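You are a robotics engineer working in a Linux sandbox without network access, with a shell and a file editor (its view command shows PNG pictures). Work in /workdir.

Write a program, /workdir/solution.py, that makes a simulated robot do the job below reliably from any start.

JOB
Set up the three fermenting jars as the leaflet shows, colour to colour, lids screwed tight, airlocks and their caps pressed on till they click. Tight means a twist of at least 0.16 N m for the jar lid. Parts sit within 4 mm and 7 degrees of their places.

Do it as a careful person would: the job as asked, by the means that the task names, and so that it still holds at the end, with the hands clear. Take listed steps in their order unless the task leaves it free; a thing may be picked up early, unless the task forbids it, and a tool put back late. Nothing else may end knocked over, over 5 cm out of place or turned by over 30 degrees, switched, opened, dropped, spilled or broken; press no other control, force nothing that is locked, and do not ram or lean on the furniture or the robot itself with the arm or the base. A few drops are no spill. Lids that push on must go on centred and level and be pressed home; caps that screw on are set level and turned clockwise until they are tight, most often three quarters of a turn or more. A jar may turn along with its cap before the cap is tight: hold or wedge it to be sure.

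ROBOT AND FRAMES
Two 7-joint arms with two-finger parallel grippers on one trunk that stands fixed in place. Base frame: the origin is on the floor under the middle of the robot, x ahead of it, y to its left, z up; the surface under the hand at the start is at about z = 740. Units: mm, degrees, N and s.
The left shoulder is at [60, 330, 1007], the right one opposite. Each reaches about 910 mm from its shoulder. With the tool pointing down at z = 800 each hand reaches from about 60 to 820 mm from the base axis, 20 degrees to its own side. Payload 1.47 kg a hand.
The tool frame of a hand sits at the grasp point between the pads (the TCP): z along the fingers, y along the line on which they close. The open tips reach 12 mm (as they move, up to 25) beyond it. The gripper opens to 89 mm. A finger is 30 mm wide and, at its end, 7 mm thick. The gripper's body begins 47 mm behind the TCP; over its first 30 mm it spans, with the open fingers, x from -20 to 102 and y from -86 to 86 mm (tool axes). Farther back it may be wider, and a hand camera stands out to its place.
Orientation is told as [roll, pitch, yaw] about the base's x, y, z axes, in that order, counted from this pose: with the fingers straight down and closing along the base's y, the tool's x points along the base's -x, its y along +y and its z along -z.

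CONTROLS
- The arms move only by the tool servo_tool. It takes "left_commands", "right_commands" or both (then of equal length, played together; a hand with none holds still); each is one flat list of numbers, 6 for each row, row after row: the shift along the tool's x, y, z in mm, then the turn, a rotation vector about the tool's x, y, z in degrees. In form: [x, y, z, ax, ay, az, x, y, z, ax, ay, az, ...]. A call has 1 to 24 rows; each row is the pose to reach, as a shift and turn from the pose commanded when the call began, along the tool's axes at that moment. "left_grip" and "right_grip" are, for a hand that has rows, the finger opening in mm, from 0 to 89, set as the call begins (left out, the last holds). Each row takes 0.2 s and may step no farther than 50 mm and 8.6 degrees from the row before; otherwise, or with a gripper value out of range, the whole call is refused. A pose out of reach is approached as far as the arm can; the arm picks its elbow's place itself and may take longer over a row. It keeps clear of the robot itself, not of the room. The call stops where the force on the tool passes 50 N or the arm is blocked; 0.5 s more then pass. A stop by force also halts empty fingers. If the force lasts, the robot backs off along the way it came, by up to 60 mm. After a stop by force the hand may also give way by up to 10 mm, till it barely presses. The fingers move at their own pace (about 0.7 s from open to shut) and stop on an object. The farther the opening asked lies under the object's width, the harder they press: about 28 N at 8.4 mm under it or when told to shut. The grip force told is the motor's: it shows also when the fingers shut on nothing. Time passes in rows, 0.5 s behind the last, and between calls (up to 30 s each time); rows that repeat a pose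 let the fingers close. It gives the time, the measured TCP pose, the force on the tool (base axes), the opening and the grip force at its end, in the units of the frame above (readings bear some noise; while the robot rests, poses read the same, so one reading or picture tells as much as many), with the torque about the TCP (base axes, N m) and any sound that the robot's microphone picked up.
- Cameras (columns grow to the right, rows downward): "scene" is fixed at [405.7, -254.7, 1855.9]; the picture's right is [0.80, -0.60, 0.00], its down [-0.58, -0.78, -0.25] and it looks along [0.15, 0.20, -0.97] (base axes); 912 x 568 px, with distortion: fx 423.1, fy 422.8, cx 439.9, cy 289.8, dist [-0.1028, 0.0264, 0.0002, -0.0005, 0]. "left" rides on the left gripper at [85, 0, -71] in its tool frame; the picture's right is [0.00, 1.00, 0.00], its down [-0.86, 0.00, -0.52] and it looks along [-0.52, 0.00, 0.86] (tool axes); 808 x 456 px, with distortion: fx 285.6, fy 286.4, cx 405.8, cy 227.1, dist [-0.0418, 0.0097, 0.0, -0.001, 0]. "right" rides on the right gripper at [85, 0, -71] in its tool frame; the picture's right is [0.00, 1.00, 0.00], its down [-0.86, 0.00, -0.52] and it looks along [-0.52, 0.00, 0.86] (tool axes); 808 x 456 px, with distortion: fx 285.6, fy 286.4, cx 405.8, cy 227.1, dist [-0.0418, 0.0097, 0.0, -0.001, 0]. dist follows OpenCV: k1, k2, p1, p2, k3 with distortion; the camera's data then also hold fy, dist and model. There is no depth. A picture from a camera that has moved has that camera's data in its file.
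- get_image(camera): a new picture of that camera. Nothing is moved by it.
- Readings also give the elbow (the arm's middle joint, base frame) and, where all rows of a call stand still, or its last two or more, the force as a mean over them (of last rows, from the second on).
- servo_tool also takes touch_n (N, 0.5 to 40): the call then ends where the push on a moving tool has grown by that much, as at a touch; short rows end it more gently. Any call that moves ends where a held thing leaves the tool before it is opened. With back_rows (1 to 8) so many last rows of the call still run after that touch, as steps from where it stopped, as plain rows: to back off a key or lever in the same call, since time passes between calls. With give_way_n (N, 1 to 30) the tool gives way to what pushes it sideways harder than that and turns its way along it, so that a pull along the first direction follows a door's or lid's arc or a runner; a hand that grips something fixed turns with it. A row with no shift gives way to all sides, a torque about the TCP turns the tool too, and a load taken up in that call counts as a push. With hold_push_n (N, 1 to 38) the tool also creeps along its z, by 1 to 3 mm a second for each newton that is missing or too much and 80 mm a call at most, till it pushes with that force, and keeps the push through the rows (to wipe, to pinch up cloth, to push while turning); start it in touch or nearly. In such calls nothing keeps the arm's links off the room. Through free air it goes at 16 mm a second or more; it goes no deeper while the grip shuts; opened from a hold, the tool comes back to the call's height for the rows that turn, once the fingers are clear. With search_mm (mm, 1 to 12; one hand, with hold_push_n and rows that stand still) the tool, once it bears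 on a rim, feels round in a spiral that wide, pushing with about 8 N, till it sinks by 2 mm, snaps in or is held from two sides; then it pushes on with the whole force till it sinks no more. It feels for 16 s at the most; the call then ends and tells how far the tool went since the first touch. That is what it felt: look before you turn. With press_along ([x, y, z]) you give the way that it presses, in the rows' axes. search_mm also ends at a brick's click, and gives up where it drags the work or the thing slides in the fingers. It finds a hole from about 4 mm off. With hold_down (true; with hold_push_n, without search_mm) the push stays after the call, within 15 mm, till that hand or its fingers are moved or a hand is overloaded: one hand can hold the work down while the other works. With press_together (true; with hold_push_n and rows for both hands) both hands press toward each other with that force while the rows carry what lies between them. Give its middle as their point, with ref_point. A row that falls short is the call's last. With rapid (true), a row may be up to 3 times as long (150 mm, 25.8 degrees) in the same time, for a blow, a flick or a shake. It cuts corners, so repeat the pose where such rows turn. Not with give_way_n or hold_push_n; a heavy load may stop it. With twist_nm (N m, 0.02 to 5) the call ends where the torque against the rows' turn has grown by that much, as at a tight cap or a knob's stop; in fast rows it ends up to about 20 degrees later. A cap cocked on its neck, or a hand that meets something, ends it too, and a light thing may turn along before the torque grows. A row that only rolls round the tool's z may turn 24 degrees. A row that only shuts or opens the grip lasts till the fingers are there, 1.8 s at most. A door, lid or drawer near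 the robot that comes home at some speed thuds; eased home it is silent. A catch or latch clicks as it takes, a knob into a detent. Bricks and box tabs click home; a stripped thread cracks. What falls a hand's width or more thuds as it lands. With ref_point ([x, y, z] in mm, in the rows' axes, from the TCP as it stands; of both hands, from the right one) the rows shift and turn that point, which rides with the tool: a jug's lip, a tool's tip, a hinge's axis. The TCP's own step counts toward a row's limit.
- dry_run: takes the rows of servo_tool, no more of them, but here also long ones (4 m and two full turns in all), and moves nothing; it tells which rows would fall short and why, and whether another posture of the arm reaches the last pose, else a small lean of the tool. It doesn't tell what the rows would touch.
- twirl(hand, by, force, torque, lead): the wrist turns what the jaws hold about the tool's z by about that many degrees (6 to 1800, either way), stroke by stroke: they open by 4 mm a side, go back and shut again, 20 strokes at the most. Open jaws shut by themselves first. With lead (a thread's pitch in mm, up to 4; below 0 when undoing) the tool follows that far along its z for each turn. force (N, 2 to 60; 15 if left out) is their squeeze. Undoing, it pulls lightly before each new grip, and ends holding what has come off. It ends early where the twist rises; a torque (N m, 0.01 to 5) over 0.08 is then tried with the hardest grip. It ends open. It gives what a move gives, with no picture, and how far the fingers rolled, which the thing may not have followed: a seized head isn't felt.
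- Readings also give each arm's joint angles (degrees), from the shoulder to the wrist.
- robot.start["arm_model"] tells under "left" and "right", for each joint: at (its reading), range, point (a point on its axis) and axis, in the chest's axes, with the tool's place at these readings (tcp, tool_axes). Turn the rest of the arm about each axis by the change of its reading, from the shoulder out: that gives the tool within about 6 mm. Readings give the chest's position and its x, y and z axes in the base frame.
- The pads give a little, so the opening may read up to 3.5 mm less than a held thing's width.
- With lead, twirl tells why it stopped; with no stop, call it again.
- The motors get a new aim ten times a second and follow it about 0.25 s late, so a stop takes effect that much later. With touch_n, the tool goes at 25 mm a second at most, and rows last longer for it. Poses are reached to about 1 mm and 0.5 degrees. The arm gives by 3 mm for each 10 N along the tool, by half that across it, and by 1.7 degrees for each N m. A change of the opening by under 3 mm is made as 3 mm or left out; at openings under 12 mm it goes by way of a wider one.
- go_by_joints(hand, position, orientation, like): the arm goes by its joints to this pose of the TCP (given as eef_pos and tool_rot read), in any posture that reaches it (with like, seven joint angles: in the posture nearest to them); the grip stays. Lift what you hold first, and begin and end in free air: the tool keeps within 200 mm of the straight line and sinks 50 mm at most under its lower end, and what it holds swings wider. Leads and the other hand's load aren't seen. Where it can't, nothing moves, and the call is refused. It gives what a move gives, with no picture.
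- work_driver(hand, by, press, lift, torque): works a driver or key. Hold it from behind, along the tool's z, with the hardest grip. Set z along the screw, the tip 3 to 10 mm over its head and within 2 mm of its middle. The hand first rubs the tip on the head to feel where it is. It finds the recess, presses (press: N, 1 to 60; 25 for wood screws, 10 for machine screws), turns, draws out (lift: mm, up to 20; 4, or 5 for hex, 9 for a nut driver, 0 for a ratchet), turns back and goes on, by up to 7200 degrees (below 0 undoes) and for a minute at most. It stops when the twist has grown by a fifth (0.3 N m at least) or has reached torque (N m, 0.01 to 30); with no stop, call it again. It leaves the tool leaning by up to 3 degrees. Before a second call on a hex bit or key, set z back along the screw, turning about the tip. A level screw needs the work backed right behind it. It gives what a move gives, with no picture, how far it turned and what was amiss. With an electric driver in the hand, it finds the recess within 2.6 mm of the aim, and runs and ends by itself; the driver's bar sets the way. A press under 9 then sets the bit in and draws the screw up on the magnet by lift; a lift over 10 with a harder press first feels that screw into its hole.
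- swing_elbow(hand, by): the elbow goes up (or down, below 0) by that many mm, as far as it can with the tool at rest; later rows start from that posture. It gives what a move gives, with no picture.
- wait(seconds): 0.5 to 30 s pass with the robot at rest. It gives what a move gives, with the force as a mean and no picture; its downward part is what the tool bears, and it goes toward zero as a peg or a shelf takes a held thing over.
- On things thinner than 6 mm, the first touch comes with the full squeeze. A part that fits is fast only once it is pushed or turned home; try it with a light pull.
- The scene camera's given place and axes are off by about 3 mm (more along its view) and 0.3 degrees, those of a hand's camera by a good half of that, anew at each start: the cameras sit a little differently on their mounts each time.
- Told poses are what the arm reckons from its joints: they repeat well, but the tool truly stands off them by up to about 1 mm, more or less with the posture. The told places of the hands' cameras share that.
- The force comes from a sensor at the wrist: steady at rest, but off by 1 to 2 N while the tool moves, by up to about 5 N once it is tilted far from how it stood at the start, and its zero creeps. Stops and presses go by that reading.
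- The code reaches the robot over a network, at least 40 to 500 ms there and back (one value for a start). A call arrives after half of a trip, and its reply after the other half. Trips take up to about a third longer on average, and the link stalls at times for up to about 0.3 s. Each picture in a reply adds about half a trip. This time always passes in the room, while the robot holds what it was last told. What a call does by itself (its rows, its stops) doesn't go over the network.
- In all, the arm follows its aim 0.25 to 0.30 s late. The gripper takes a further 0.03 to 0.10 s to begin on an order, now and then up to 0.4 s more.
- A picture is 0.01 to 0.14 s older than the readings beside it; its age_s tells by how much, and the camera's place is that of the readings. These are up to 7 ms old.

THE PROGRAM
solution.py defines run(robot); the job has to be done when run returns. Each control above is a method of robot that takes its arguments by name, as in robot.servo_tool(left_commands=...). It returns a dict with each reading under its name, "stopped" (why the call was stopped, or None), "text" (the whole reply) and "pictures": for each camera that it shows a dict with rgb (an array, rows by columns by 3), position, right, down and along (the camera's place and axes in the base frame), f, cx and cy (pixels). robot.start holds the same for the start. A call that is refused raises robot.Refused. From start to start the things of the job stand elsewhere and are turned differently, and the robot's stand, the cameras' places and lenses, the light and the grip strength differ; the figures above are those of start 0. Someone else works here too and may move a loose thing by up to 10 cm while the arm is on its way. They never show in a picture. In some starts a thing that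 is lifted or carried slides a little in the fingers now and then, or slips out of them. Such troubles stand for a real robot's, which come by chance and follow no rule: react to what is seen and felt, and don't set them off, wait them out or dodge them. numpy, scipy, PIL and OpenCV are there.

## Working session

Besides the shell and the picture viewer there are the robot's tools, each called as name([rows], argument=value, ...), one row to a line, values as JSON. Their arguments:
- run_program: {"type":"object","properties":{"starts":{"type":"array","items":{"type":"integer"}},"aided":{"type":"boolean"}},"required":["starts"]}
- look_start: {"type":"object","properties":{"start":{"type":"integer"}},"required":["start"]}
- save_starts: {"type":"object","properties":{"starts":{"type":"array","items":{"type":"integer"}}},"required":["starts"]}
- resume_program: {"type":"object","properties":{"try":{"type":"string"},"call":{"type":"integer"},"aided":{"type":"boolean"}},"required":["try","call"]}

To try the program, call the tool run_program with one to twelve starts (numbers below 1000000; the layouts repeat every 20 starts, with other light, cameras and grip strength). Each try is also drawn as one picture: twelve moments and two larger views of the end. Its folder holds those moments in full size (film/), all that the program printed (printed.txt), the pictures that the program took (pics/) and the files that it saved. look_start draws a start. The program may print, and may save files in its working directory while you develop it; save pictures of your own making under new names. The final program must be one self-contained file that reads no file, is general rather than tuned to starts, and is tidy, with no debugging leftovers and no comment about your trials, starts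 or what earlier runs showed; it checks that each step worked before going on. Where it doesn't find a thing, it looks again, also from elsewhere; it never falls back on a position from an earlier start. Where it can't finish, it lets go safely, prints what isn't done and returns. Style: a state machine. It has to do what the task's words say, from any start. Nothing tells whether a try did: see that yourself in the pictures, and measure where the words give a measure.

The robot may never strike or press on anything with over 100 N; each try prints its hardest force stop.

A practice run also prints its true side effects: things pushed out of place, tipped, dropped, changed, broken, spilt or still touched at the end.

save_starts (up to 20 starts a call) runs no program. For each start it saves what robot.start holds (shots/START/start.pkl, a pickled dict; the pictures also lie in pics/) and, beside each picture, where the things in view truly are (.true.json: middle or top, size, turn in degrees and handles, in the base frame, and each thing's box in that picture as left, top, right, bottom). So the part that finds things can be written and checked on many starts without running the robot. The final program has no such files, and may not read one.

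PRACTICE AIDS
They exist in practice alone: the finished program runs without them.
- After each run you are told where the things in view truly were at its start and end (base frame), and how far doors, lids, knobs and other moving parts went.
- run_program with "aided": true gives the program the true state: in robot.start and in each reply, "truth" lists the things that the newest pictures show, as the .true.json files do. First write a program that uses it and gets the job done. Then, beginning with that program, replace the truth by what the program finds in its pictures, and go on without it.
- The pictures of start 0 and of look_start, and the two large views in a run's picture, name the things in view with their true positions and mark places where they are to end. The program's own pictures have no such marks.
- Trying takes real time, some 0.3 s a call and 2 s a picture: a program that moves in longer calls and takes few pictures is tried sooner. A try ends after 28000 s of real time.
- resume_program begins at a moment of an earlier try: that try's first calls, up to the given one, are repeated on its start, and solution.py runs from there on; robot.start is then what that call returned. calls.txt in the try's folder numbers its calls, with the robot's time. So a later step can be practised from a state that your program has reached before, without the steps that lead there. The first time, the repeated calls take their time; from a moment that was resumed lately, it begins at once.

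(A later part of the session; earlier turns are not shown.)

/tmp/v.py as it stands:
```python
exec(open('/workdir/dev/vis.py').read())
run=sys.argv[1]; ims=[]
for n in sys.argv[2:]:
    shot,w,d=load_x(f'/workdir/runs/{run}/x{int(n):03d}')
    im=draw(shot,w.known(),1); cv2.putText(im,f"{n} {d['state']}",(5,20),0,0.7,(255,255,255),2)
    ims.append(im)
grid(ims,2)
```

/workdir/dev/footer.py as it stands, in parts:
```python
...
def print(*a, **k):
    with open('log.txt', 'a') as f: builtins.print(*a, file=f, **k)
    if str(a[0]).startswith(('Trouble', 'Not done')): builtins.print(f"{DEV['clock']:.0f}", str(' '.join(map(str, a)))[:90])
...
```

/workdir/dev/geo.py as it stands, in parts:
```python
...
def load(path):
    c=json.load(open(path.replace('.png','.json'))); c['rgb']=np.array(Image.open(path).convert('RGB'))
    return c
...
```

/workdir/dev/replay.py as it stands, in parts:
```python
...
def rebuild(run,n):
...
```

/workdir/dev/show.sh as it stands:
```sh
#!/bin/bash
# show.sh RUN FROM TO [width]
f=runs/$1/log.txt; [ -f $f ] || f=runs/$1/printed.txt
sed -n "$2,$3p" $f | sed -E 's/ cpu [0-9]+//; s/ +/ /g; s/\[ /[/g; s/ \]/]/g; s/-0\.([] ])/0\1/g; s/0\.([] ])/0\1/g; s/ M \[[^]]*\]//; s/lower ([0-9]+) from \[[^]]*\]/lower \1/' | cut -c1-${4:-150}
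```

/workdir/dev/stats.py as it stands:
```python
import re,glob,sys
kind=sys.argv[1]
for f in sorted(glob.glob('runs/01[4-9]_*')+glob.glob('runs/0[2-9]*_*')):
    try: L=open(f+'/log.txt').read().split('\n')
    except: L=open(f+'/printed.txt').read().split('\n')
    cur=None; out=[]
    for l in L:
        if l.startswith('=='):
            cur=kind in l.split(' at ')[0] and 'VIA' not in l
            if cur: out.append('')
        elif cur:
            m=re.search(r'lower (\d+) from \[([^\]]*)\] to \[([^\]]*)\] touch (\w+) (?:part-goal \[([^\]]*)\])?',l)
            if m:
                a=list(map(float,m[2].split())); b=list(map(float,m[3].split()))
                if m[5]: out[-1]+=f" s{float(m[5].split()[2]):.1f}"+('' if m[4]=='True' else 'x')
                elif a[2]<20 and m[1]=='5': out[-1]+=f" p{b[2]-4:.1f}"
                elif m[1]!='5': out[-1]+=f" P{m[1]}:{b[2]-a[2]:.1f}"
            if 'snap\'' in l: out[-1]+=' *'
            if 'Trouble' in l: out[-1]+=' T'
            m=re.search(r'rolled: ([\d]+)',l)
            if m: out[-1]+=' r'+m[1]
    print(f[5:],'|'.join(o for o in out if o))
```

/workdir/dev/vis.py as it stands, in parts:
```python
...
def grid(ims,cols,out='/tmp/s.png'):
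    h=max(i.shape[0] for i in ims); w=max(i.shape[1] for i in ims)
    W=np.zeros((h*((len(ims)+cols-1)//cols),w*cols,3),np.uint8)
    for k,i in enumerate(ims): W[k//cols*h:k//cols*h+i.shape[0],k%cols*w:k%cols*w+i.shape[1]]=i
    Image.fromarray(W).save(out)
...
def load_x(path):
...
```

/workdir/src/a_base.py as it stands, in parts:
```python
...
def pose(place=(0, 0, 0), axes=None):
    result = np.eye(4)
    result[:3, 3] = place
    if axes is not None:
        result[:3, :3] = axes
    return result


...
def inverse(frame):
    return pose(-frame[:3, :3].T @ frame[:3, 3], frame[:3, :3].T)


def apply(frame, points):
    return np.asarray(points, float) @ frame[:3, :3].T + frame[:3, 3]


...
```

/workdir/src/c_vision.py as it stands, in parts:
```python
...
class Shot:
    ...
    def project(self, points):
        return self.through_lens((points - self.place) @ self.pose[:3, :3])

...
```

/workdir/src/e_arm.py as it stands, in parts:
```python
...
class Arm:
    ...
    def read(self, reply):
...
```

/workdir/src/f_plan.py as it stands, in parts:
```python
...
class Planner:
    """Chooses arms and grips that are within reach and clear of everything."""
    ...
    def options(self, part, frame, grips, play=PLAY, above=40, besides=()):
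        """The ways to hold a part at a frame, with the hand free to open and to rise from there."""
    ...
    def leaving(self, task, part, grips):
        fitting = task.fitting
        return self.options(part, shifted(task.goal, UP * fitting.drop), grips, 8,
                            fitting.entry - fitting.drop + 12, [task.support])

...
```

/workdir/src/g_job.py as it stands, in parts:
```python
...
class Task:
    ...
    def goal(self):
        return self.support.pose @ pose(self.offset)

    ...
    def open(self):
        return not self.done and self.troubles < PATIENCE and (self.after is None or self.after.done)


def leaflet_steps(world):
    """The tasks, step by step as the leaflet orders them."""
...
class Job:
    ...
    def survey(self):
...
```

```bash
cd /workdir && python3 dev/stats.py " lid" | cut -c1-160; python3 dev/stats.py " airlock" | cut -c1-260
```

```text
014_start1  s6.0 r450| s4.9 r445| s5.6 r454
014_start10  s5.8 r436| s5.4 r445| s5.4 p-4.5 r445
014_start3  s5.1 r449| s4.5 p-3.5 r453| s4.9 r443
014_start4  s8.2 p-4.4 r446| s6.5 p-4.2 r434| s5.3 p-4.4 r431
014_start5  s5.3 r440| s5.8 r451| s4.9 r429
014_start7  s6.1 r450| s5.7 r448| s10.6 s5.9 r435
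014_start8  s4.9 p-4.1 r446| s5.5 p-4.0 r456| s6.2 p-4.1 r437
014_start9  s5.7 p-4.1 r453| s5.0 r443| s5.5 r453
015_start11  s5.3 p-3.9 r448| T| T| s5.4 r439| s5.5 p-4.4 r439
015_start12  s5.5 r433| s5.6 r454| s5.3 r453
015_start13  s4.7 r446| s4.6 p-3.5 r430| s5.2 r431
015_start14  s4.9 p-3.4 r440| s4.6 r435| s5.3 r455
015_start2  s5.0 r436| s7.4 p-3.5 r445
015_start6  s12.6 s11.6 s12.5 s12.9 T s6.2 r439| s6.1 p-4.0 r434| s12.8 s12.9 s13.1 s6.3 r453
016_start0 
016_start9 
017_start0  P3:-20.3| P3:-20.0| s-75.8
017_start9  s-74.8
018_start13  s5.1 r446| s5.1 r431| s6.1 r424
018_start14  s9.6 s5.2 p-3.6 r434| s4.6 r445| s5.6 r455
018_start15  s5.5 p-3.6 r450| s3.5 p-3.9 r435| s5.3 r454
018_start16  s5.8 r443| s5.6 r443| s5.6 r443
018_start17  s5.7 r442| s5.4 r434| s5.6 r428
018_start18  s5.2 p-4.1 r447| s6.5 p-3.6 r443| s5.7 r443
018_start19  s5.5 T T T T| T| s4.8 r445| s5.3 r454 p-3.6 r434
018_start22  s5.3 p-3.6 r433| s5.8 p-3.7 r439| s5.3 p-4.0 r453
018_start6  T| T| s7.0 p-3.6 r439| s10.6 s5.9 p-3.6 r434| s6.0 p-4.1 r453
014_start1  s9.9 s1.4 s1.2 * s-13.0| s1.8 s1.4 * s-2.5| s10.3 s2.0 * s0.6
014_start10  s0.8 s0.7 * s-13.8x| s1.2 * s-0.1| s1.6 s1.4 * s-18.0x
014_start3  s1.1 s0.9 * s-2.7| s1.6 s1.6 * s-14.3x| s1.4 * s0.2
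014_start4  T T s1.3 * s-0.1| s1.1 s0.9 * s-12.7| s1.7 * s0.5
014_start5  s1.7 s1.3 * s-14.8| s1.8 * s0.7| s1.9 * s0.6
014_start7  s1.7 s1.5 * s-10.5| s1.7 s1.7 * s-18.2x| s1.9 s1.7 * s-12.4x
014_start8  s1.4 * s-0.0| s1.3 * s-0.3| T| s1.5 s1.3 * s-3.7
014_start9  s1.6 * s0.5| s1.5 * s0.0| s1.9 s1.7 * s-14.0
015_start11  s1.6 * s0.0| s1.3 * s0.1| s1.8 * s0.4
015_start12  s10.2 s1.6 * s0.3| s1.8 * s0.4| s2.0 * s0.6
015_start13  s1.3 s1.1 * s-13.2| s1.0 s1.5 * s-11.2 T T T T T T T T T T
015_start14  s10.0 s1.2 s0.9 * s-14.3x| s1.0 s1.0 * s-15.8x| T T T T T T T T T T
015_start2  s1.9 * s0.5| T| s1.5 * s0.5
015_start6  s1.3 * s-0.2| s1.5 * s0.2| s2.1 * s0.6
016_start0 
016_start9 
017_start0  T| s-71.6
017_start9  T
018_start13  s1.2 * s-0.4| T| s1.5 s1.3 * s-13.1| s1.4 * s0.6
018_start14  s0.9 s0.8 * s-14.1x| s-71.8| s1.2 * s-0.0| s1.7 s1.5 * s-2.6
018_start15  s1.6 s1.5 * s-14.6| s1.3 s1.3 * s-13.9x| s8.1 s1.1 * s0.1
018_start16  s1.2 * s0.2| s1.4 * s0.3| s1.1 * s0.1
018_start17  s1.7 * s-0.2| s1.8 s1.5 * s-14.8x| T T T T s2.0 * s0.8
018_start18  T| s1.3 s1.1 * s-15.2x| s1.3 * s-0.4| s-9.0x s-8.9x s-9.2x s-8.9x T s-9.2x s-8.7x s-8.9x s-9.0x T s-64.0| s8.7 s0.5 s0.0 * s-1.2
018_start19  T T T T T T T T s-71.3
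018_start22  T s1.6 s1.4 * s-10.5| T| s1.8 * s0.1| T T s9.8 s10.1 s2.1 * s1.2
018_start6  s1.2 * s0.3| s2.0 * s0.6| s2.0 * s0.7
```

```bash
cd /workdir && cat src/c_vision.py
```

```text
# ---------------------------------------------------------------- pictures

# Colours relative to the table's: a stretch in log(red / green) and log(blue / green), how far
# a colour may lie from it, and the range of its log brightness.
PALETTE = {
    "table": ((-0.02, -0.04), (0.0, 0.04), 0.04, (-0.4, 0.3)),
    "green": ((-0.68, -0.33), (-0.38, -0.05), 0.12, (-1.6, 0.3)),
    "purple": ((0.32, 0.85), (0.12, 0.60), 0.11, (-1.6, 0.3)),
    "orange": ((0.50, -0.62), (0.24, -0.22), 0.09, (-0.9, 0.4)),
    "cabbage": ((-0.23, -0.22), (-0.15, 0.00), 0.05, (-0.7, 0.5)),
    "beetroot": ((0.15, 0.22), (0.90, 0.60), 0.13, (-1.8, -0.25)),
    "carrot": ((0.15, -0.12), (0.42, -0.60), 0.10, (-0.9, 0.3)),
    "brown": ((0.11, -0.04), (0.20, -0.18), 0.05, (-0.8, 0.1)),
    "walnut": ((0.26, -0.03), (0.40, -0.22), 0.08, (-1.6, -0.3)),
    "stone": ((-0.06, 0.11), (-0.10, 0.18), 0.035, (-0.5, 0.5)),
    "white": ((-0.11, 0.23), (-0.15, 0.29), 0.04, (0.05, 1.0)),
    "black": ((-0.12, 0.25), (0.00, 0.05), 0.18, (-4.0, -0.6)),
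    "shade": ((0.00, 0.00), (0.25, -0.25), 0.20, (-4.0, -0.6)),
}
SIGHT_STEPS = np.cumsum(np.linspace(1.2, 12, 26))
STILL = np.zeros((1, 3))
ON_TABLE = np.array([8, 8, 0.01, 0.01, 0.01, 15])
FREE = np.array([6, 6, 4, 8, 8, 12])
MOUNT_SLACK = np.array([1.5, 1.5, 3.0, 0.2, 0.2, 0.2])


def sample(image, pixels):
    """The image at pixels (rows x columns x 2), interpolated."""
    return cv2.remap(image, pixels.astype(np.float32), None, cv2.INTER_LINEAR)


class Camera:
    """What has been learnt about a camera: how it sits on its mount, and the table's colour."""

    def __init__(self):
        self.error = np.zeros(6)
        self.table_colours = []


class Shot:
    """A picture from a hand's camera."""

    def __init__(self, picture, camera, opening):
        self.camera, self.picture = camera, picture
        axes = np.transpose([picture[name] for name in ("right", "down", "along")])
        self.told = pose(picture["position"], orthogonal(axes))
        self.tones = self.rgb() @ np.float32([[0.3, 0.8, 0.4], [0.5, -0.8, 0.4], [0.2, 0, -0.8]])
        self.recalibrate()
        self.clear = self.mask_hand(opening)
        self.note_table()
        self.likeness = {}

    def rgb(self):
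        return cv2.GaussianBlur(self.picture["rgb"].astype(np.float32), (0, 0), 0.7)

    def recalibrate(self):
        self.pose = nudged(self.told, self.camera.error)
        self.place = self.pose[:3, 3]

    def through_lens(self, local):
        picture = self.picture
        k1, k2, p1, p2, k3 = picture["dist"]
        depth = np.maximum(local[..., 2], 0.35 * norm(local) + 1e-6)
        x, y = local[..., 0] / depth, local[..., 1] / depth
        square = x * x + y * y
        scale = 1 + square * (k1 + square * (k2 + square * k3))
        return np.stack(
            [picture["cx"] + picture["f"] * (x * scale + 2 * p1 * x * y + p2 * (square + 2 * x * x)),
             picture["cy"] + picture["fy"] * (y * scale + p1 * (square + 2 * y * y) + 2 * p2 * x * y)],
            -1)

    def project(self, points):
        return self.through_lens((points - self.place) @ self.pose[:3, :3])

    def slopes(self, points):
        """How the pixels of points move with them (points x 2 x 3)."""
        moved = self.project(points[:, None] + 0.1 * np.eye(3)) - self.project(points)[:, None]
        return 10 * moved.transpose(0, 2, 1)

    def mask_hand(self, opening):
        mask = np.zeros(self.tones.shape[:2], np.uint8)
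        mask[3:-24, 3:-3] = 1
        for piece in finger_pieces(opening):
            pixels = self.through_lens(apply(inverse(CAMERA_MOUNT), skin(piece, 30)))
            cv2.fillConvexPoly(mask, cv2.convexHull(pixels.round().astype(np.int32)), 0)
        return cv2.erode(mask, np.ones((7, 7), np.uint8)).astype(bool)

    def covered(self, shape, frame):
        corners = cv2.convexHull(self.project(apply(frame, shape.points)).round().astype(np.int32))
        return cv2.fillConvexPoly(np.zeros(self.clear.shape, np.uint8), corners, 1)

    def without(self, things):
        """The pixels that show neither the hand nor one of the things."""
        return np.uint8(self.clear & (sum(self.covered(thing.shape, thing.pose) for thing in things) == 0))

    def at(self, image, pixels):
        """The image at the nearest pixels; those outside count as its border."""
        columns = pixels[..., 0].round().clip(0, image.shape[1] - 1).astype(int)
        rows = pixels[..., 1].round().clip(0, image.shape[0] - 1).astype(int)
        return image[rows, columns]

    def note_table(self):
        pixels = self.project(table_grid((300, 800), (-450, 450), 10).reshape(-1, 3))
        colours = self.at(self.rgb(), pixels[self.at(self.clear, pixels)])
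        if len(colours) > 600:
            self.camera.table_colours.append(np.median(colours, 0))

    @cached_property
    def shades(self):
        """Each pixel's colour and brightness, relative to the table around it."""
        logs = np.log((self.rgb() + 6) / np.float32(np.median(self.camera.table_colours, 0) + 6))
        red, blue, bright = logs[..., 0] - logs[..., 1], logs[..., 2] - logs[..., 1], logs.mean(2)
        table = ((np.hypot(red, blue) < 0.08) & self.clear).astype(np.float32)[::4, ::4]
        around = (cv2.GaussianBlur(bright[::4, ::4] * table, (0, 0), 10)
                  / (cv2.GaussianBlur(table, (0, 0), 10) + 0.01))
        return np.float16([red, blue, bright - cv2.resize(around, bright.shape[::-1])])

    def colour(self, name):
        """How much each pixel looks like a colour of the palette, from 0 to 255."""
        if name not in self.likeness:
            start, end, width, (dark, light) = PALETTE[name]
            red, blue, bright = np.float32(self.shades)
            red, blue, line = red - start[0], blue - start[1], np.float32(end) - np.float32(start)
            share = ((red * line[0] + blue * line[1]) / (line @ line)).clip(0, 1)
            off = ((red - share * line[0]) ** 2 + (blue - share * line[1]) ** 2) / width ** 2
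            off += ((bright - bright.clip(dark, light)) / 0.15) ** 2
            self.likeness[name] = np.uint8(255 * np.exp(-off / 2) * self.clear)
        return self.likeness[name]

    def shows(self, colour, points):
        """How much of a colour shows at points, from 0 to 1."""
        return self.at(self.colour(colour), self.project(points)) / 255

    @cached_property
    def grain(self):
        """The direction of the edges near each pixel as a doubled angle, by their strength."""
        sharp = self.tones - cv2.GaussianBlur(self.tones, (0, 0), 3)
        across, down = (cv2.Sobel(sharp, cv2.CV_32F, *order) / 8 for order in ((1, 0), (0, 1)))
        xx, yy, xy = (across * across).sum(2), (down * down).sum(2), (across * down).sum(2)
        xx, yy, xy = (cv2.GaussianBlur(part, (0, 0), 1.0) for part in (xx, yy, xy))
        grain = np.stack([xx - yy, 2 * xy], 2) / (xx + yy + 4)[..., None]
        return np.float16(cv2.GaussianBlur(grain, (0, 0), 0.8) * self.clear[..., None])

    def find_edges(self, pixels, normals, reach):
        """How far along each normal the nearest clear edge lies (pixels), and its strength."""
        steps = np.arange(-2 * reach - 3, 2 * reach + 3.5) / 2
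        tones = sample(self.tones, pixels[:, None] + normals[:, None] * steps[:, None])
        change, steps = norm(tones[:, 2:] - tones[:, :-2]), steps[2:-2]
        before, middle, after = change[:, :-2], change[:, 1:-1], change[:, 2:]
        strength = np.where((middle >= before) & (middle >= after), middle ** 2 / (middle ** 2 + 25), 0)
        best = np.argmax(strength * middle ** 0.5 * np.exp(-(steps / reach) ** 2), 1)
        chosen = np.arange(len(pixels)), best
        fine = (after - before) / np.maximum(4 * middle - 2 * (before + after), 1e-6)
        return steps[best] + 0.5 * fine[chosen].clip(-0.5, 0.5), strength[chosen]


def table_grid(xs, ys, spacing, height=TABLE):
    return np.stack(np.meshgrid(np.arange(*xs, spacing), np.arange(*ys, spacing), [height],
                                indexing="ij"), -1)[:, :, 0].astype(float)


# ---------------------------------------------------------------- matching shapes to pictures

Outline = namedtuple("Outline", "points pixels normals share")


def in_sight(shot, points, others):
    """Which points neither the hand nor one of the other things hides."""
    seen = shot.at(shot.clear, shot.project(points))
    rays = unit(shot.place - points)
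    for other in others:
        offsets = other.middle - points
        along = np.sum(offsets * rays, 1)
        near = seen & (norm(offsets - along.clip(0)[:, None] * rays) < other.shape.size)
        if near.any():
            spread = along[near, None] + np.linspace(-1, 1, 24) * other.shape.size
            steps = np.hstack([np.tile(SIGHT_STEPS[:8], (near.sum(), 1)), spread.clip(2)])
            probes = points[near, None] + rays[near, None] * steps[..., None]
            seen[near] = ~other.shape.hides(apply(inverse(other.pose), probes)).any(1)
    return seen


def outline(shot, shape, frame, others=()):
    """The edges that a shape shows in a picture, and what share of them isn't hidden."""
    eye = apply(inverse(frame), shot.place)
    points, tangents = shape.edges(eye)
    steps = np.r_[SIGHT_STEPS, -SIGHT_STEPS[:3 * shape.smooth]]
    facing = ~shape.hides(points[:, None] + unit(eye - points)[:, None] * steps[:, None]).any(1)
    points, tangents = apply(frame, points[facing]), tangents[facing] @ frame[:3, :3].T
    seen = in_sight(shot, points, others)
    points, tangents = points[seen], tangents[seen]
    pixels = shot.project(points)
    along = unit(shot.project(points + 0.2 * tangents) - pixels)
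    return Outline(points, pixels, along[:, ::-1] * (1, -1), seen.mean())


def worth(shot, shape, frame, others=()):
    """How good a look a picture gives of a shape: whole and near is best."""
    middle = apply(frame, shape.middle)
    points = apply(frame, shape.points[::max(1, len(shape.points) // 24)])
    return in_sight(shot, points, others).mean() ** 2 / max(norm(middle - shot.place), 200) ** 2


def best_shots(shots, shape, frame, others, count):
    values = np.array([worth(shot, shape, frame, others) for shot in shots])
    return [shots[i] for i in np.argsort(-values)[:count] if values[i] > 0.2 * values.max()]


def edge_scores(shots, shape, frame, others, shifts=STILL):
    """How well the edges match, from 0 to 1, for a shape shifted in a number of ways."""
    edges, count = np.zeros(len(shifts)), 20
    for shot in shots:
        line = outline(shot, shape, frame, others)
        pixels = line.pixels + np.einsum("pij,sj->spi", shot.slopes(line.points), shifts)
        x, y = line.normals.T
        edges += np.einsum("spi,pi->s", shot.at(shot.grain, pixels), np.c_[x * x - y * y, 2 * x * y])
        count += len(x)
    return np.maximum(edges / count, 0)


def scores(shots, shape, frame, others, shifts=STILL):
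    """How well edges and colours match together."""
    colours, count = np.zeros(len(shifts)), 1
    for shot in shots:
        for colour, points in shape.spots_from(apply(inverse(frame), shot.place) - shape.middle):
            points = apply(frame, points)
            points = points[in_sight(shot, points, others)]
            colours += shot.shows(colour, points + shifts[:, None]).sum(1)
            count += len(points)
    return edge_scores(shots, shape, frame, others, shifts) * np.sqrt(colours / count + 0.02)


def snap(thing, shots, others):
    """Shifts and turns a thing a little on the table, to where its edges are sharpest."""
    shifts = table_grid((-7, 7.1), (-7, 7.1), 0.7, 0).reshape(-1, 3)
    yaws = sorted(range(-12, 13, 2), key=abs) if thing.shape.period or thing.pose[2, 2] < 0.99 else [0]
    frames = [turned_about(thing.pose, thing.middle, yaw) for yaw in yaws]
    table, counts = np.zeros((len(frames), len(shifts))), np.full((len(frames), 1), 20)
    for (index, frame), shot in itertools.product(enumerate(frames), shots):
        line = outline(shot, thing.shape, frame, others)
        if len(line.points):
            pixels = line.pixels + np.einsum("pij,sj->spi", shot.slopes(line.points), shifts)
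            across, along = (norm(sample(shot.tones, pixels + step) - sample(shot.tones, pixels - step)) ** 2
                             for step in (0.7 * line.normals, line.normals[:, ::-1] * (0.7, -0.7)))
            table[index] += ((across - along) / (across + along + 36)).sum(1)
            counts[index] += len(line.points)
    table = table / counts - 0.001 * norm(shifts)
    turn_index, shift_index = np.unravel_index(table.argmax(), table.shape)
    thing.pose = shifted(frames[turn_index], shifts[shift_index])
    adjust([(thing, shots, ON_TABLE)], others, reaches=(2, 1.5, 1.5))


def adjust(looks, others, cameras=(), axes=np.eye(3), reaches=(5, 3, 2, 1.5, 1.5)):
    """Moves things, and the given cameras on their mounts, till the edges fit the pictures.

    A look is a thing, its shots and how far it may shift and turn along the given axes.
    """
    slack = np.concatenate([look[2] for look in looks] + [MOUNT_SLACK] * len(cameras))
    total = np.concatenate([np.zeros(6 * len(looks))] + [camera.error for camera in cameras])
    for reach in reaches:
        normal, pull = np.diag(1 / slack ** 2), -total / slack ** 2
        for index, (thing, shots, _) in enumerate(looks):
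            for shot in shots:
                line = outline(shot, thing.shape, thing.pose, [o for o in others if o is not thing])
                if len(line.points) < 6:
                    continue
                offsets, strength = shot.find_edges(line.pixels, line.normals, reach)
                weights = strength / (1 + (2.5 * offsets / reach) ** 2) / (0.5 * reach) ** 2
                slopes = np.einsum("pi,pij->pj", line.normals, shot.slopes(line.points))
                rows = leverage(line.points, slopes, thing.middle, axes)
                columns = 6 * index + np.arange(6)
                if shot.camera in cameras:
                    rows = np.c_[rows, -leverage(line.points, slopes, shot.place, shot.pose[:3, :3])]
                    columns = np.r_[columns, 6 * (len(looks) + cameras.index(shot.camera)) + np.arange(6)]
                normal[np.ix_(columns, columns)] += (rows.T * weights) @ rows
                pull[columns] += rows.T @ (weights * offsets)
        steps = np.linalg.solve(normal, pull)
        total += steps
        for (thing, _, _), step in zip(looks, steps.reshape(-1, 6)):
            about = pose(thing.middle, axes)
            thing.pose = nudged(about, step) @ inverse(about) @ thing.pose
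        for camera, error in zip(cameras, total[6 * len(looks):].reshape(-1, 6)):
            camera.error = error.copy()
        for shot in {shot for look in looks for shot in look[1]}:
            shot.recalibrate()


def leverage(points, slopes, centre, axes):
    return np.c_[slopes @ axes, np.radians(np.cross(points - centre, slopes)) @ axes]


def resting_turns(shape, rest, step):
    """The yaws at which a resting shape looks different, so that its ends move by a step."""
    period = shape.period if abs(rest[2, 2]) > 0.99 else 360
    count = max(1, int(np.radians(period) * shape.size / step))
    return np.arange(count) * period / count


class Chart:
    """What the shots show of an area of the table, where no known thing is in the way."""

    CELL = 4

    def __init__(self, shots, area, known):
        self.shots, self.open = shots, [shot.without(known) for shot in shots]
        self.grid = table_grid(*area, self.CELL)
        self.sights, self.shares = {}, {}

    def sight(self, level):
        """For each shot the pixels of the grid at a height, and how much each of them counts."""
        if level not in self.sights:
            points = (self.grid + UP * level).astype(np.float32)
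            self.sights[level] = []
            for shot, mask in zip(self.shots, self.open):
                pixels = shot.project(points).astype(np.float32)
                near = sample(mask, pixels) * (350 / norm(points - shot.place).clip(300)) ** 3
                self.sights[level].append((shot, pixels, near.astype(np.float32)))
        return self.sights[level]

    def share(self, colour, height):
        """How much of a colour shows at each place of the grid, at some height over the table."""
        level = 14 * round(height / 14)
        if (colour, level) not in self.shares:
            sights = self.sight(level)
            total = sum(near * sample(shot.colour(colour), pixels) for shot, pixels, near in sights)
            share = total / 255 / (0.1 + sum(near for _, _, near in sights))
            self.shares[colour, level] = cv2.GaussianBlur(share, (0, 0), 0.7)
        return self.shares[colour, level]

    def pattern(self, colour, points):
        """For each place of the grid, the share of a colour at points given relative to it."""
        total = 0.0
        for x, y, height in points:
            shift = np.float32([[1, 0, round(-y / self.CELL)], [0, 1, round(-x / self.CELL)]])
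            total += cv2.warpAffine(self.share(colour, height), shift, self.grid.shape[1::-1],
                                    flags=cv2.INTER_NEAREST)
        return total / len(points)

    def seeds(self, shape, rest, count):
        """The places where the colours of a resting shape show best, with table around them."""
        outward = np.array(dots(1, 0, 12))
        extents = apply(rest, shape.points) @ outward.T
        around = (apply(rest, shape.points)[extents.argmax(0)] + 10 * outward) * (1, 1, 0)
        under = apply(rest, 0.8 * shape.points[::8] + 0.2 * shape.middle) * (1, 1, 0)
        peaks = 0.0
        for yaw in resting_turns(shape, rest, 10):
            frame = upright(0, yaw)
            shares = [self.pattern(colour, apply(frame @ rest, points)) + 0.02
                      for colour, points in shape.spots_from(rest[2, :3])]
            footprint = (self.pattern("table", apply(frame, around))
                         * (1 - self.pattern("table", apply(frame, under))))
            peaks = np.maximum(peaks, np.prod(shares, 0) ** (1 / len(shares)) * footprint)
        peaks[:6] = peaks[-6:] = peaks[:, :6] = peaks[:, -6:] = 0
        found, least = [], max(0.3 * peaks.max(), 0.015)
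        while len(found) < count and peaks.max() > least:
            found.append(self.grid[np.unravel_index(peaks.argmax(), peaks.shape)])
            peaks[norm(self.grid - found[-1]) < 16] = 0
        return found

    def bare_around(self, shape, frame):
        """How much of what borders on a shape is table, and not more of the same thing."""
        bare, count = 0.0, 1
        for shot, mask in zip(self.shots, self.open):
            inner, outer = (cv2.dilate(shot.covered(shape, frame), np.ones((size, size))) for size in (5, 13))
            border = (outer > inner) & (mask > 0)
            bare, count = bare + shot.colour("table")[border].sum() / 255, count + border.sum()
        return bare / count

    def table_area(self):
        """The ranges in x and y over which the table shows."""
        table = self.share("table", 0) > 0.5
        return np.array([np.array(places[count > 0.25 * count.max()][[0, -1]]) for places, count in
                         ((self.grid[:, 0, 0], table.sum(1)), (self.grid[0, :, 1], table.sum(0)))])


def match(shots, shape, rest, place, others, slack=ON_TABLE, radius=15.0, spacing=2.5):
    """Scores and poses of the best fits of a shape that rests near a place, one for each way round."""
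    frames = [upright(place, yaw) @ rest for yaw in resting_turns(shape, rest, 2.5 * spacing)]
    shots = best_shots(shots, shape, frames[0], others, 3)
    if not shots:
        return
    frames.sort(key=lambda frame: -colour_share(shots, shape, frame))
    shifts = table_grid((-radius, radius + 1), (-radius, radius + 1), spacing, 0).reshape(-1, 3)
    table = np.array([scores(shots, shape, frame, others, shifts) for frame in frames[:16]])
    turn_index, shift_index = np.unravel_index(table.argmax(), table.shape)
    trial = Thing("trial", shape)
    trial.pose = shifted(frames[turn_index], shifts[shift_index])
    for _ in range(2 if abs(rest[2, 2]) < 0.2 else 1):
        adjust([(trial, shots, slack)], others)
        yield scores(shots, shape, trial.pose, others)[0], trial.pose
        trial.pose = turned_about(trial.pose, trial.middle, 180)


def colour_share(shots, shape, frame):
    return sum(shot.shows(colour, apply(frame, points)).sum()
               for shot in shots for colour, points in shape.spots_from(frame[2, :3]))


def share_at(shots, colour, points):
    """How much of a colour the shots show at points, on average."""
    return (sum(shot.shows(colour, points) for shot in shots)
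            / (0.5 + sum(shot.at(shot.clear, shot.project(points)).astype(int) for shot in shots)))
```

```bash
cd /workdir && dev/show.sh 018_start16 300 340 200; grep -h "sits.*False" runs/01[4-8]*/log.txt runs/014*/printed.txt | cut -c1-120; tail -12 runs/018_start16/printed.txt
```

```text
 1047 search l [466. 217.4 960.2] yaw -75 lean 0 o 88.4 j [-4, -9, 19, 127, 3, 61, 118]
 lower 3 to [0.2 -0.5 6.] touch True F [0.7 0.5 0.3] o 1.3
 1073 drag l [488.3 182.3 887.4] yaw 120 lean 0 o 8.0 j [5, 3, 14, 128, -1, 50, -40]
 seek slate [490 184.] 0.48
 1090 search l [477.5 201.3 959.1] yaw -77 lean 0 o 88.8 j [-5, -6, 21, 124, 2, 61, 118]
 lower 3 to [0.1 -0.6 6.] touch True F [0.9 0.8 -0.4] o 1.3
 1118 drag l [491.9 161.9 890.7] yaw 90 lean 0 o 10.7 j [2, 4, 20, 125, -2, 50, -67]
 seek slate [492. 183.] 0.46
 1133 search l [490.3 184.3 959.9] yaw -78 lean 0 o 88.8 j [-2, -2, 21, 121, 1, 62, 120]
 lower 3 to [0.1 0 6.2] touch True F [0.6 1. 1.8] o 1.3
 1162 drag l [486.6 160.1 888.3] yaw 74 lean 0 o 8.0 j [3, 4, 19, 126, -2, 50, -83]
 seek slate [479. 134.] 0.60 TIPPED 100
 1176 search l [492. 183.4 959.9] yaw -79 lean 0 o 88.8 j [0, -2, 19, 120, 1, 62, 120]
== 1176 slate at [478.9 133.7 748.3] -> stand: right w 45.6 cost 4.2 leans [60, 40] psi [39, -111] VIA [400 -20 740]
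 x102 measure slate True 0.59 moved [-1. -0.7 0] [0 0 -0.1]
 x102 measure tamper True 0.59 moved [-1.1 -1.1 0] [0 0 0.1]
 1192 approach r [473.7 124. 831.3] yaw -106 lean 60 o 59.2 j [34, 26, 8, 119, 124, 31, -149]
 lower 5 to [-0.2 0.9 -0.4] touch False F [-1.7 -1.1 -1.5] o 59.2
 1200 grasp r [474.7 124. 767.4] yaw -106 lean 60 o 46.0 j [35, 36, 6, 116, 131, 36, -158]
 x103 in hand slate [0.6 0 0.6 0 3.8 0] score 0.56
 lower 4 to [0.3 -0.3 6.6] touch True part-goal [-189.6 -133.3 -11.3] F [-0.4 -1.2 -1.2] o 46.0
      x139 sits bell False 0.15 true-est [-0.4 -1.4  3.6]
      x289 sits tamper False 0.03
      x292 sits tamper False 0.03
      x321 sits beetroot jar False 0.03
      x324 sits beetroot jar False 0.00
      x194 sits orange airlock False 0.07
      x197 sits orange airlock False 0.00
      x61 sits bell False 0.14 true-est [-0.6 -0.2  3.6]
  File "solution.py", line 2016, in run
    Job(robot).run()
    ~~~~~~~~~~~~~~^^
  File "solution.py", line 1660, in run
    state = state()
  File "solution.py", line 2111, in state
    r = old(self); task = self.task
  File "solution.py", line 1858, in set_down
    part.refuted = [turned_about(part.pose, part.middle, 180)] * part.fallen
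                   ~~~~~~~~~~~~~~~~~~~~~~~~~~~~~~~~~~~~~~~~~~~~^~~~~~~~~~~~~
TypeError: can't multiply sequence by non-int of type 'numpy.bool'
```

```bash
cd /workdir && export OMP_NUM_THREADS=1 && ls runs/018_start16 | tail -22 | tr '\n' ' '; python3 /tmp/v.py 018_start16 81 82 80 86; cat dev/replay.py
```

```text
x082_search.pkl x083_search.pkl x084_search.pkl x085_search.pkl x086_search.pkl x087_search.pkl x088_search.pkl x089_search.pkl x090_search.pkl x091_search.pkl x092_search.pkl x093_search.pkl x094_search.pkl x095_search.pkl x096_search.pkl x097_search.pkl x098_search.pkl x099_search.pkl x100_search.pkl x101_search.pkl x102_approach.pkl x103_set_down.pkl exec(open('/workdir/dev/vis.py').read())
for f in ('e_arm','f_plan','g_job'): exec(compile(open(f'/workdir/src/{f}.py').read(),f,'exec'))
class R: pass
def rebuild(run,n):
    s=int(run.split('start')[1]); r=R(); r.start=pickle.load(open(f'/workdir/shots/{s%20}/start.pkl','rb'))
    shot,w,d=load_x(f'/workdir/runs/{run}/x{n:03d}')
    arms=[Arm(r,'left',w),Arm(r,'right',w)]; arm=arms[d['side']=='right']
    arm.at=arm.aim=d['at']; arm.opening=d['opening']
    if 'joints' in d: arm.joints=d['joints']
    if d['hold'] is not None: arm.load,arm.hold=d['part'],d['hold']
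    return shot,w,d,arms,arm
```

View /tmp/s.png

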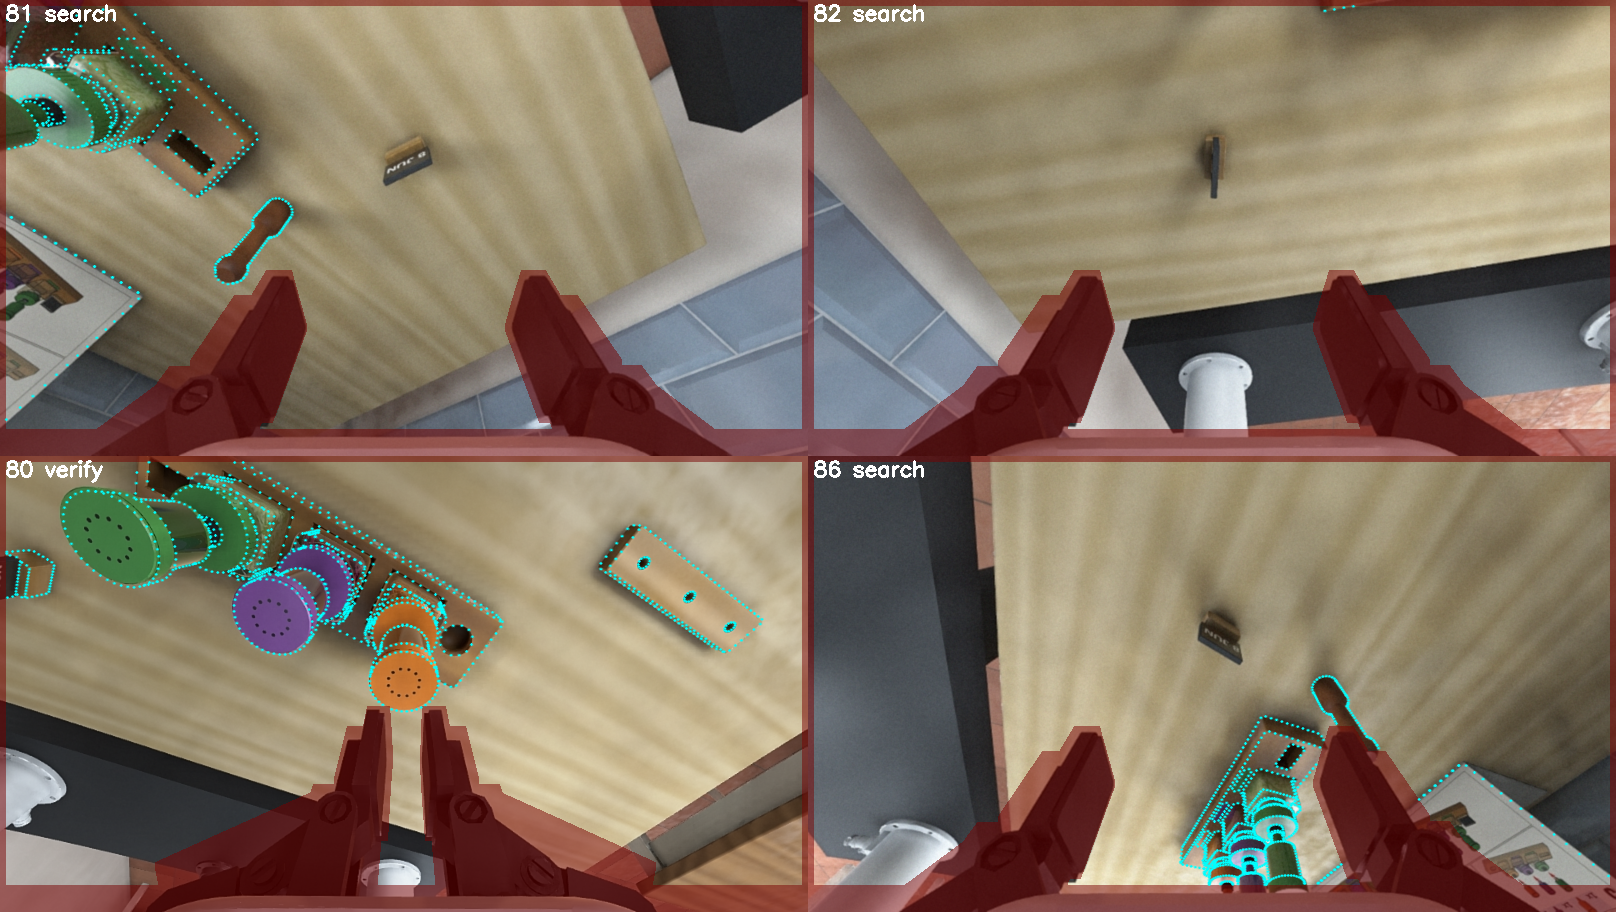

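```bash
cd /workdir && export OMP_NUM_THREADS=1 && cat > /tmp/t.py <<'E'
exec(open('/workdir/dev/replay.py').read())
shot,w,d,arms,arm=rebuild('018_start16',80)
steps=leaflet_steps(w); task=steps[6][0]; P=Planner(w,arms)
print('tamper in stand frame',apply(inverse(w.stand.pose),w.tamper.middle), 'goal',task.goal[:3,3])
for hide in (None,w.tamper):
    if hide: hide.pose=None
    g=task.fitting.grips
    print('start',P.options(w.slate,w.slate.pose,g).costs.min(2)); print('end',P.leaving(task,w.slate,g).costs.min(2))
E
python3 /tmp/t.py; ls pics | head -20; grep -n "leaflet" -i dev/*.py | head
```

```text
tamper in stand frame [-233.6     1.77   58.5 ] goal [589.89 113.03 752.  ]
start [[0.01 0.16 0.43 0.63  inf 1.41  inf 2.1 ]
 [0.83 0.91 0.98 1.4  1.44 2.22 2.23 2.94]]
end [[inf inf inf inf inf inf inf inf]
 [inf inf inf inf inf inf inf inf]]
start [[0.01 0.16 0.16 0.63 0.63 1.41 1.41 2.1 ]
 [0.83 0.91 0.98 1.4  1.44 2.22 2.23 2.94]]
end [[ inf  inf 0.51 1.96 0.8  1.56 1.56 2.24]
 [ inf  inf  inf  inf  inf  inf  inf  inf]]
a.png
b.png
sheet0.png
sheet12.png
sheet16.png
sheet4.png
sheet8.png
sheetb.png
dev/dims.py:40:        T=w.known(w.leaflet); n=6*len(T)+12; G=len(th)
dev/dims.py:72:    for t in w.known(w.leaflet):
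dev/plan_test.py:12:    for step in leaflet_steps(w):
dev/plan_test.py:27:    for step in leaflet_steps(w):
dev/survey_test.py:13:    def errs(): return np.array([min(norm(t.middle[:2]-q['centre'][:2]) for q in T) for t in w.known(w.leaflet,w.stand)])
dev/survey_test.py:15:    for part in w.known(w.leaflet, w.stand):
dev/survey_test.py:17:    b=errs(); k=np.minimum(a,b)<15; print(run,'before',np.sort(a[k])[-3:],a[k].mean().round(2),'after',np.sort(b[k])[-3:],b[k].mean().round(2),'missing',[t.name for t in w.missing()],'low',[(t.name,round(t.score,2)) for t in w.known(w.leaflet) if t.score<0.27],end='')
```

```bash
cd /workdir && export OMP_NUM_THREADS=1 && cat > /tmp/t.py <<'E'
exec(open('/workdir/dev/vis.py').read())
best=[]
for run in ('018_start16','018_start15','018_start22','018_start6','018_start17'):
  for f in sorted(glob.glob(f'/workdir/runs/{run}/x0[01]*survey.pkl')):
    d=pickle.load(open(f,'rb'))
    last=pickle.load(open(sorted(glob.glob(f'/workdir/runs/{run}/x02*.pkl'))[0],'rb'))['poses'][0]
    shot,w,d=load_x(f)
    c=apply(last,[(-210,0,300),(210,0,300),(210,0,0),(-210,0,0)])
    loc=(c-shot.place)@shot.pose[:3,:3]
    px=shot.project(c)
    if (loc[:,2]>50).all():
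        inside=cv2.contourArea(np.clip(px,0,(808,440)).astype(np.float32))
        best.append((inside,f,last))
best.sort(key=lambda b:-b[0]); ims=[]
for a,f,last in best[:2]:
    shot,w,d=load_x(f)
    xs,zs=np.meshgrid(np.arange(-210,210,0.5),np.arange(300,0,-0.5))
    P=apply(last,np.stack([xs,0*xs,zs],-1).reshape(-1,3)).reshape(*xs.shape,3)
    ims.append(cv2.remap(shot.picture['rgb'],shot.project(P).astype(np.float32),None,cv2.INTER_CUBIC)); print(a,f)
grid(ims,2)
E
python3 /tmp/t.py
```

```text
64367.70541817695 /workdir/runs/018_start15/x003_survey.pkl
50012.26518366183 /workdir/runs/018_start22/x003_survey.pkl
```

View /tmp/s.png

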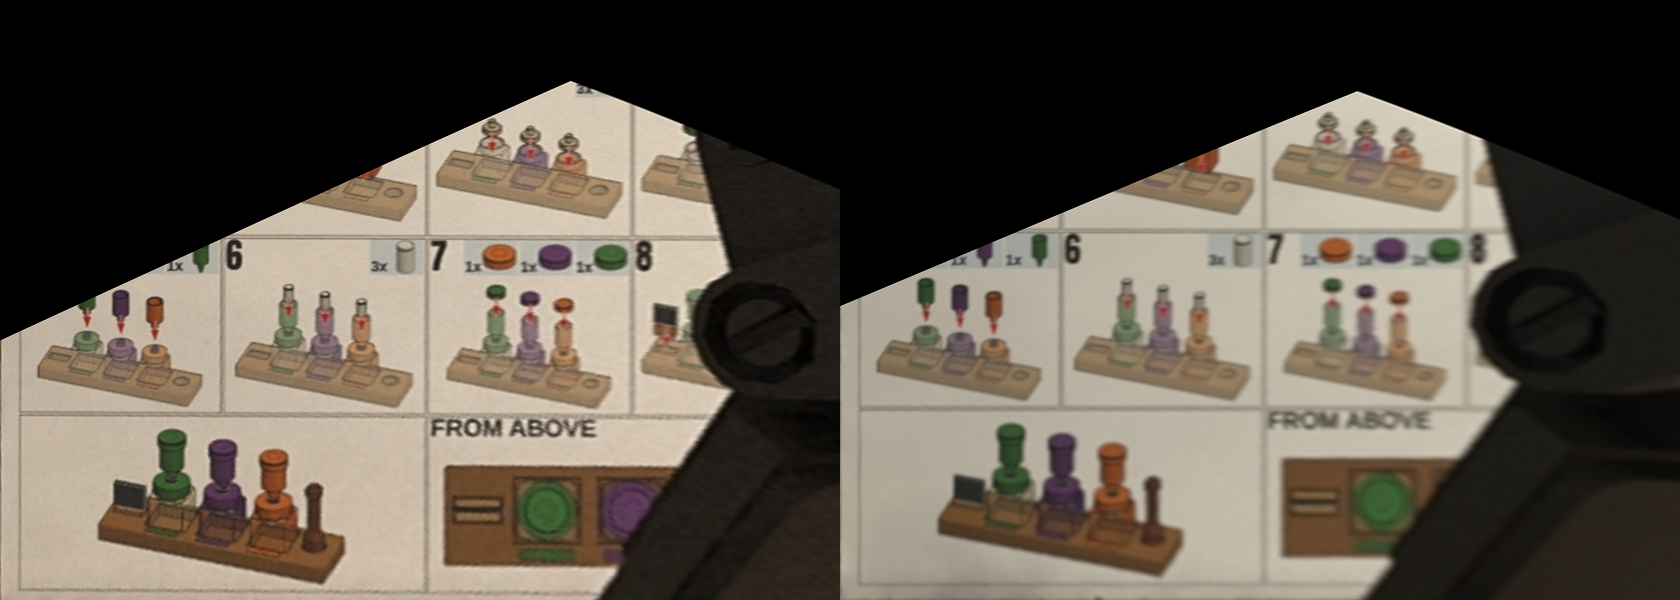

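```bash
cd /workdir && dev/show.sh 018_start19 92 112 190; echo ...; dev/show.sh 018_start19 144 172 190
```

```text
 lower 5 to [0.1 -0.2 0.3] touch False F [0.4 -0.3 0.1] o 66.0
 270 grasp l [418.1 155.2 768.3] yaw 120 lean 15 o 50.4 j [27, 7, 2, 151, 42, 12, -73]
 275 carry l [721.4 64.7 868.8] yaw 161 lean 15 o 50.4 j [30, 43, -11, 76, 9, 46, -1]
 x36 in hand orange lid [-0.3 0.3 -0.4 0 -0.4 0] score 0.57
 x36 measure carrot jar True 0.41 moved [0 -0.1 0.1] [0 0 -0.1]
 lower 5 to [0.2 0 14.5] touch True part-goal [0.3 0 5.5] F [0.1 -0.7 0.2] o 50.4
 279 seat l [722.1 65.4 849.1] yaw 161 lean 16 o 50.4 j [29, 44, -10, 78, 9, 43, -2]
Trouble: no hand gets at the orange lid
 285 recover l [721.6 65.4 978.8] yaw 161 lean 16 o 59.6 j [29, 38, -11, 66, 7, 60, 0]
Trouble: no hand gets at the orange lid
 286 recover l [721.7 65.5 991.1] yaw 161 lean 16 o 59.6 j [29, 38, -11, 64, 7, 62, 0]
Trouble: no hand gets at the orange lid
 287 recover l [722.1 66. 1003.] yaw 161 lean 16 o 59.6 j [28, 38, -11, 62, 7, 64, 0]
Trouble: no hand gets at the orange lid
 288 recover l [722.1 66.1 1015.4] yaw 161 lean 16 o 59.6 j [28, 39, -11, 60, 7, 66, 0]
== 288 purple lid at [914.9 383.1 751.3] -> beetroot jar: left w 52 cost 3.2 leans [45, 45] psi [15, 28]
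 x37 measure purple lid True 0.47 moved [-0.8 -0.7 0] [0 0 0]
 291 approach l [905.7 380.4 832.4] yaw -165 lean 45 o 65.6 j [8, 69, -20, 54, 10, 15, 15]
 lower 5 to [1.7 0.7 3.2] touch True F [0.4 0.1 0.5] o 65.6
Trouble: something is in the way of taking the purple lid
 299 recover l [907.3 380.8 837.6] yaw -165 lean 45 o 65.6 j [8, 69, -20, 54, 9, 15, 14]
...
 450 screw l [569. 76.9 907.2] yaw 124 lean 1 o 64.8 j [14, 22, 15, 98, -5, 60, -26]
 x48 sits green lid True 0.54
 451 verify l [569.6 75.9 909.3] yaw 124 lean 0 o 64.8 j [14, 22, 14, 98, -6, 60, -26]
 x49 measure orange lid True 0.55 moved [-0.6 -0.4 0.2] [0 0 0]
 lower 5 to [0.1 -0.7 0.4] touch False F [0.3 -0.6 0.2] o 60.8
 * ['fingers rolled: 434.0', 'strokes: 5', 'stopped: the twist at the wrist rose to the torque asked for']
 498 screw l [720.4 63.7 907.6] yaw 124 lean 2 o 74.8 j [19, 58, 8, 39, -7, 80, -32]
 x50 sits orange lid True 0.37
 499 verify l [720 65. 908.4] yaw 124 lean 2 o 74.8 j [19, 59, 8, 37, -7, 82, -33]
== 499 orange airlock at [653.8 -37.3 757.] -> orange lid: left w 33.6 cost 6.1 leans [0, 0] psi [-66, 26] VIA [674.5 250.1 757.]
 x51 measure orange airlock True 0.43 moved [-0.2 0.1 0] [0 0 -0.2]
 503 approach l [655.7 -23.9 840.5] yaw 84 lean 0 o 48.0 j [24, 55, 14, 56, -13, 70, -60]
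 lower 5 to [0.5 0.5 -0.3] touch False F [-0.3 -0.4 0.4] o 48.0
 510 grasp l [655.5 -23.7 775.6] yaw 84 lean 0 o 34.0 j [23, 60, 14, 59, -14, 63, -60]
 x52 in hand orange airlock [0 0.1 -1.1 0 0.2 0] score 0.51
 lower 4 to [0.5 0.1 7.3] touch True part-goal [-44.1 185.9 -70.8] F [0.2 -0.5 0] o 34.0
 523 set_down l [627.9 236.2 840.6] yaw -164 lean 0 o 42.8 j [14, 28, -6, 100, 4, 52, 23]
== 523 orange airlock at [640.1 240 757.] -> orange lid: left w 33.6 cost 2.9 leans [45, 45] psi [37, 92]
 elbow [74. 39. -71. 130 -64. -12. 106.] -> [75. 38. -68. 134. -38. -12. 81.]
 x53 measure orange airlock True 0.37 moved [-1.3 1.9 0] [0 0 -0.4]
 529 approach l [614.8 232.3 834.4] yaw -163 lean 45 o 48.0 j [74, 40, -67, 134, -37, -14, 81]
 elbow [74. 40 -67. 134. -37. -14. 81.] -> [72. 37. -57. 137. 6. -13. 41.]
 lower 5 to [1.4 0.6 0.4] touch False F [0.1 -0.5 -0.7] o 48.0
 537 grasp l [614.9 235.3 770.6] yaw -164 lean 45 o 33.6 j [63, 46, -46, 135, 6, -23, 45]
 537 carry l [614.9 235.3 770.6] yaw -164 lean 45 o 33.6 j [63, 46, -46, 135, 6, -23, 45]
Trouble: there is no room to leave the orange airlock
 542 recover l [613.7 235.7 782.2] yaw -164 lean 45 o 33.6 j [64, 44, -48, 136, 6, -22, 44]
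 542 carry l [613.7 235.7 782.2] yaw -164 lean 45 o 33.6 j [64, 44, -48, 136, 6, -22, 44]
Trouble: there is no room to leave the orange airlock
```

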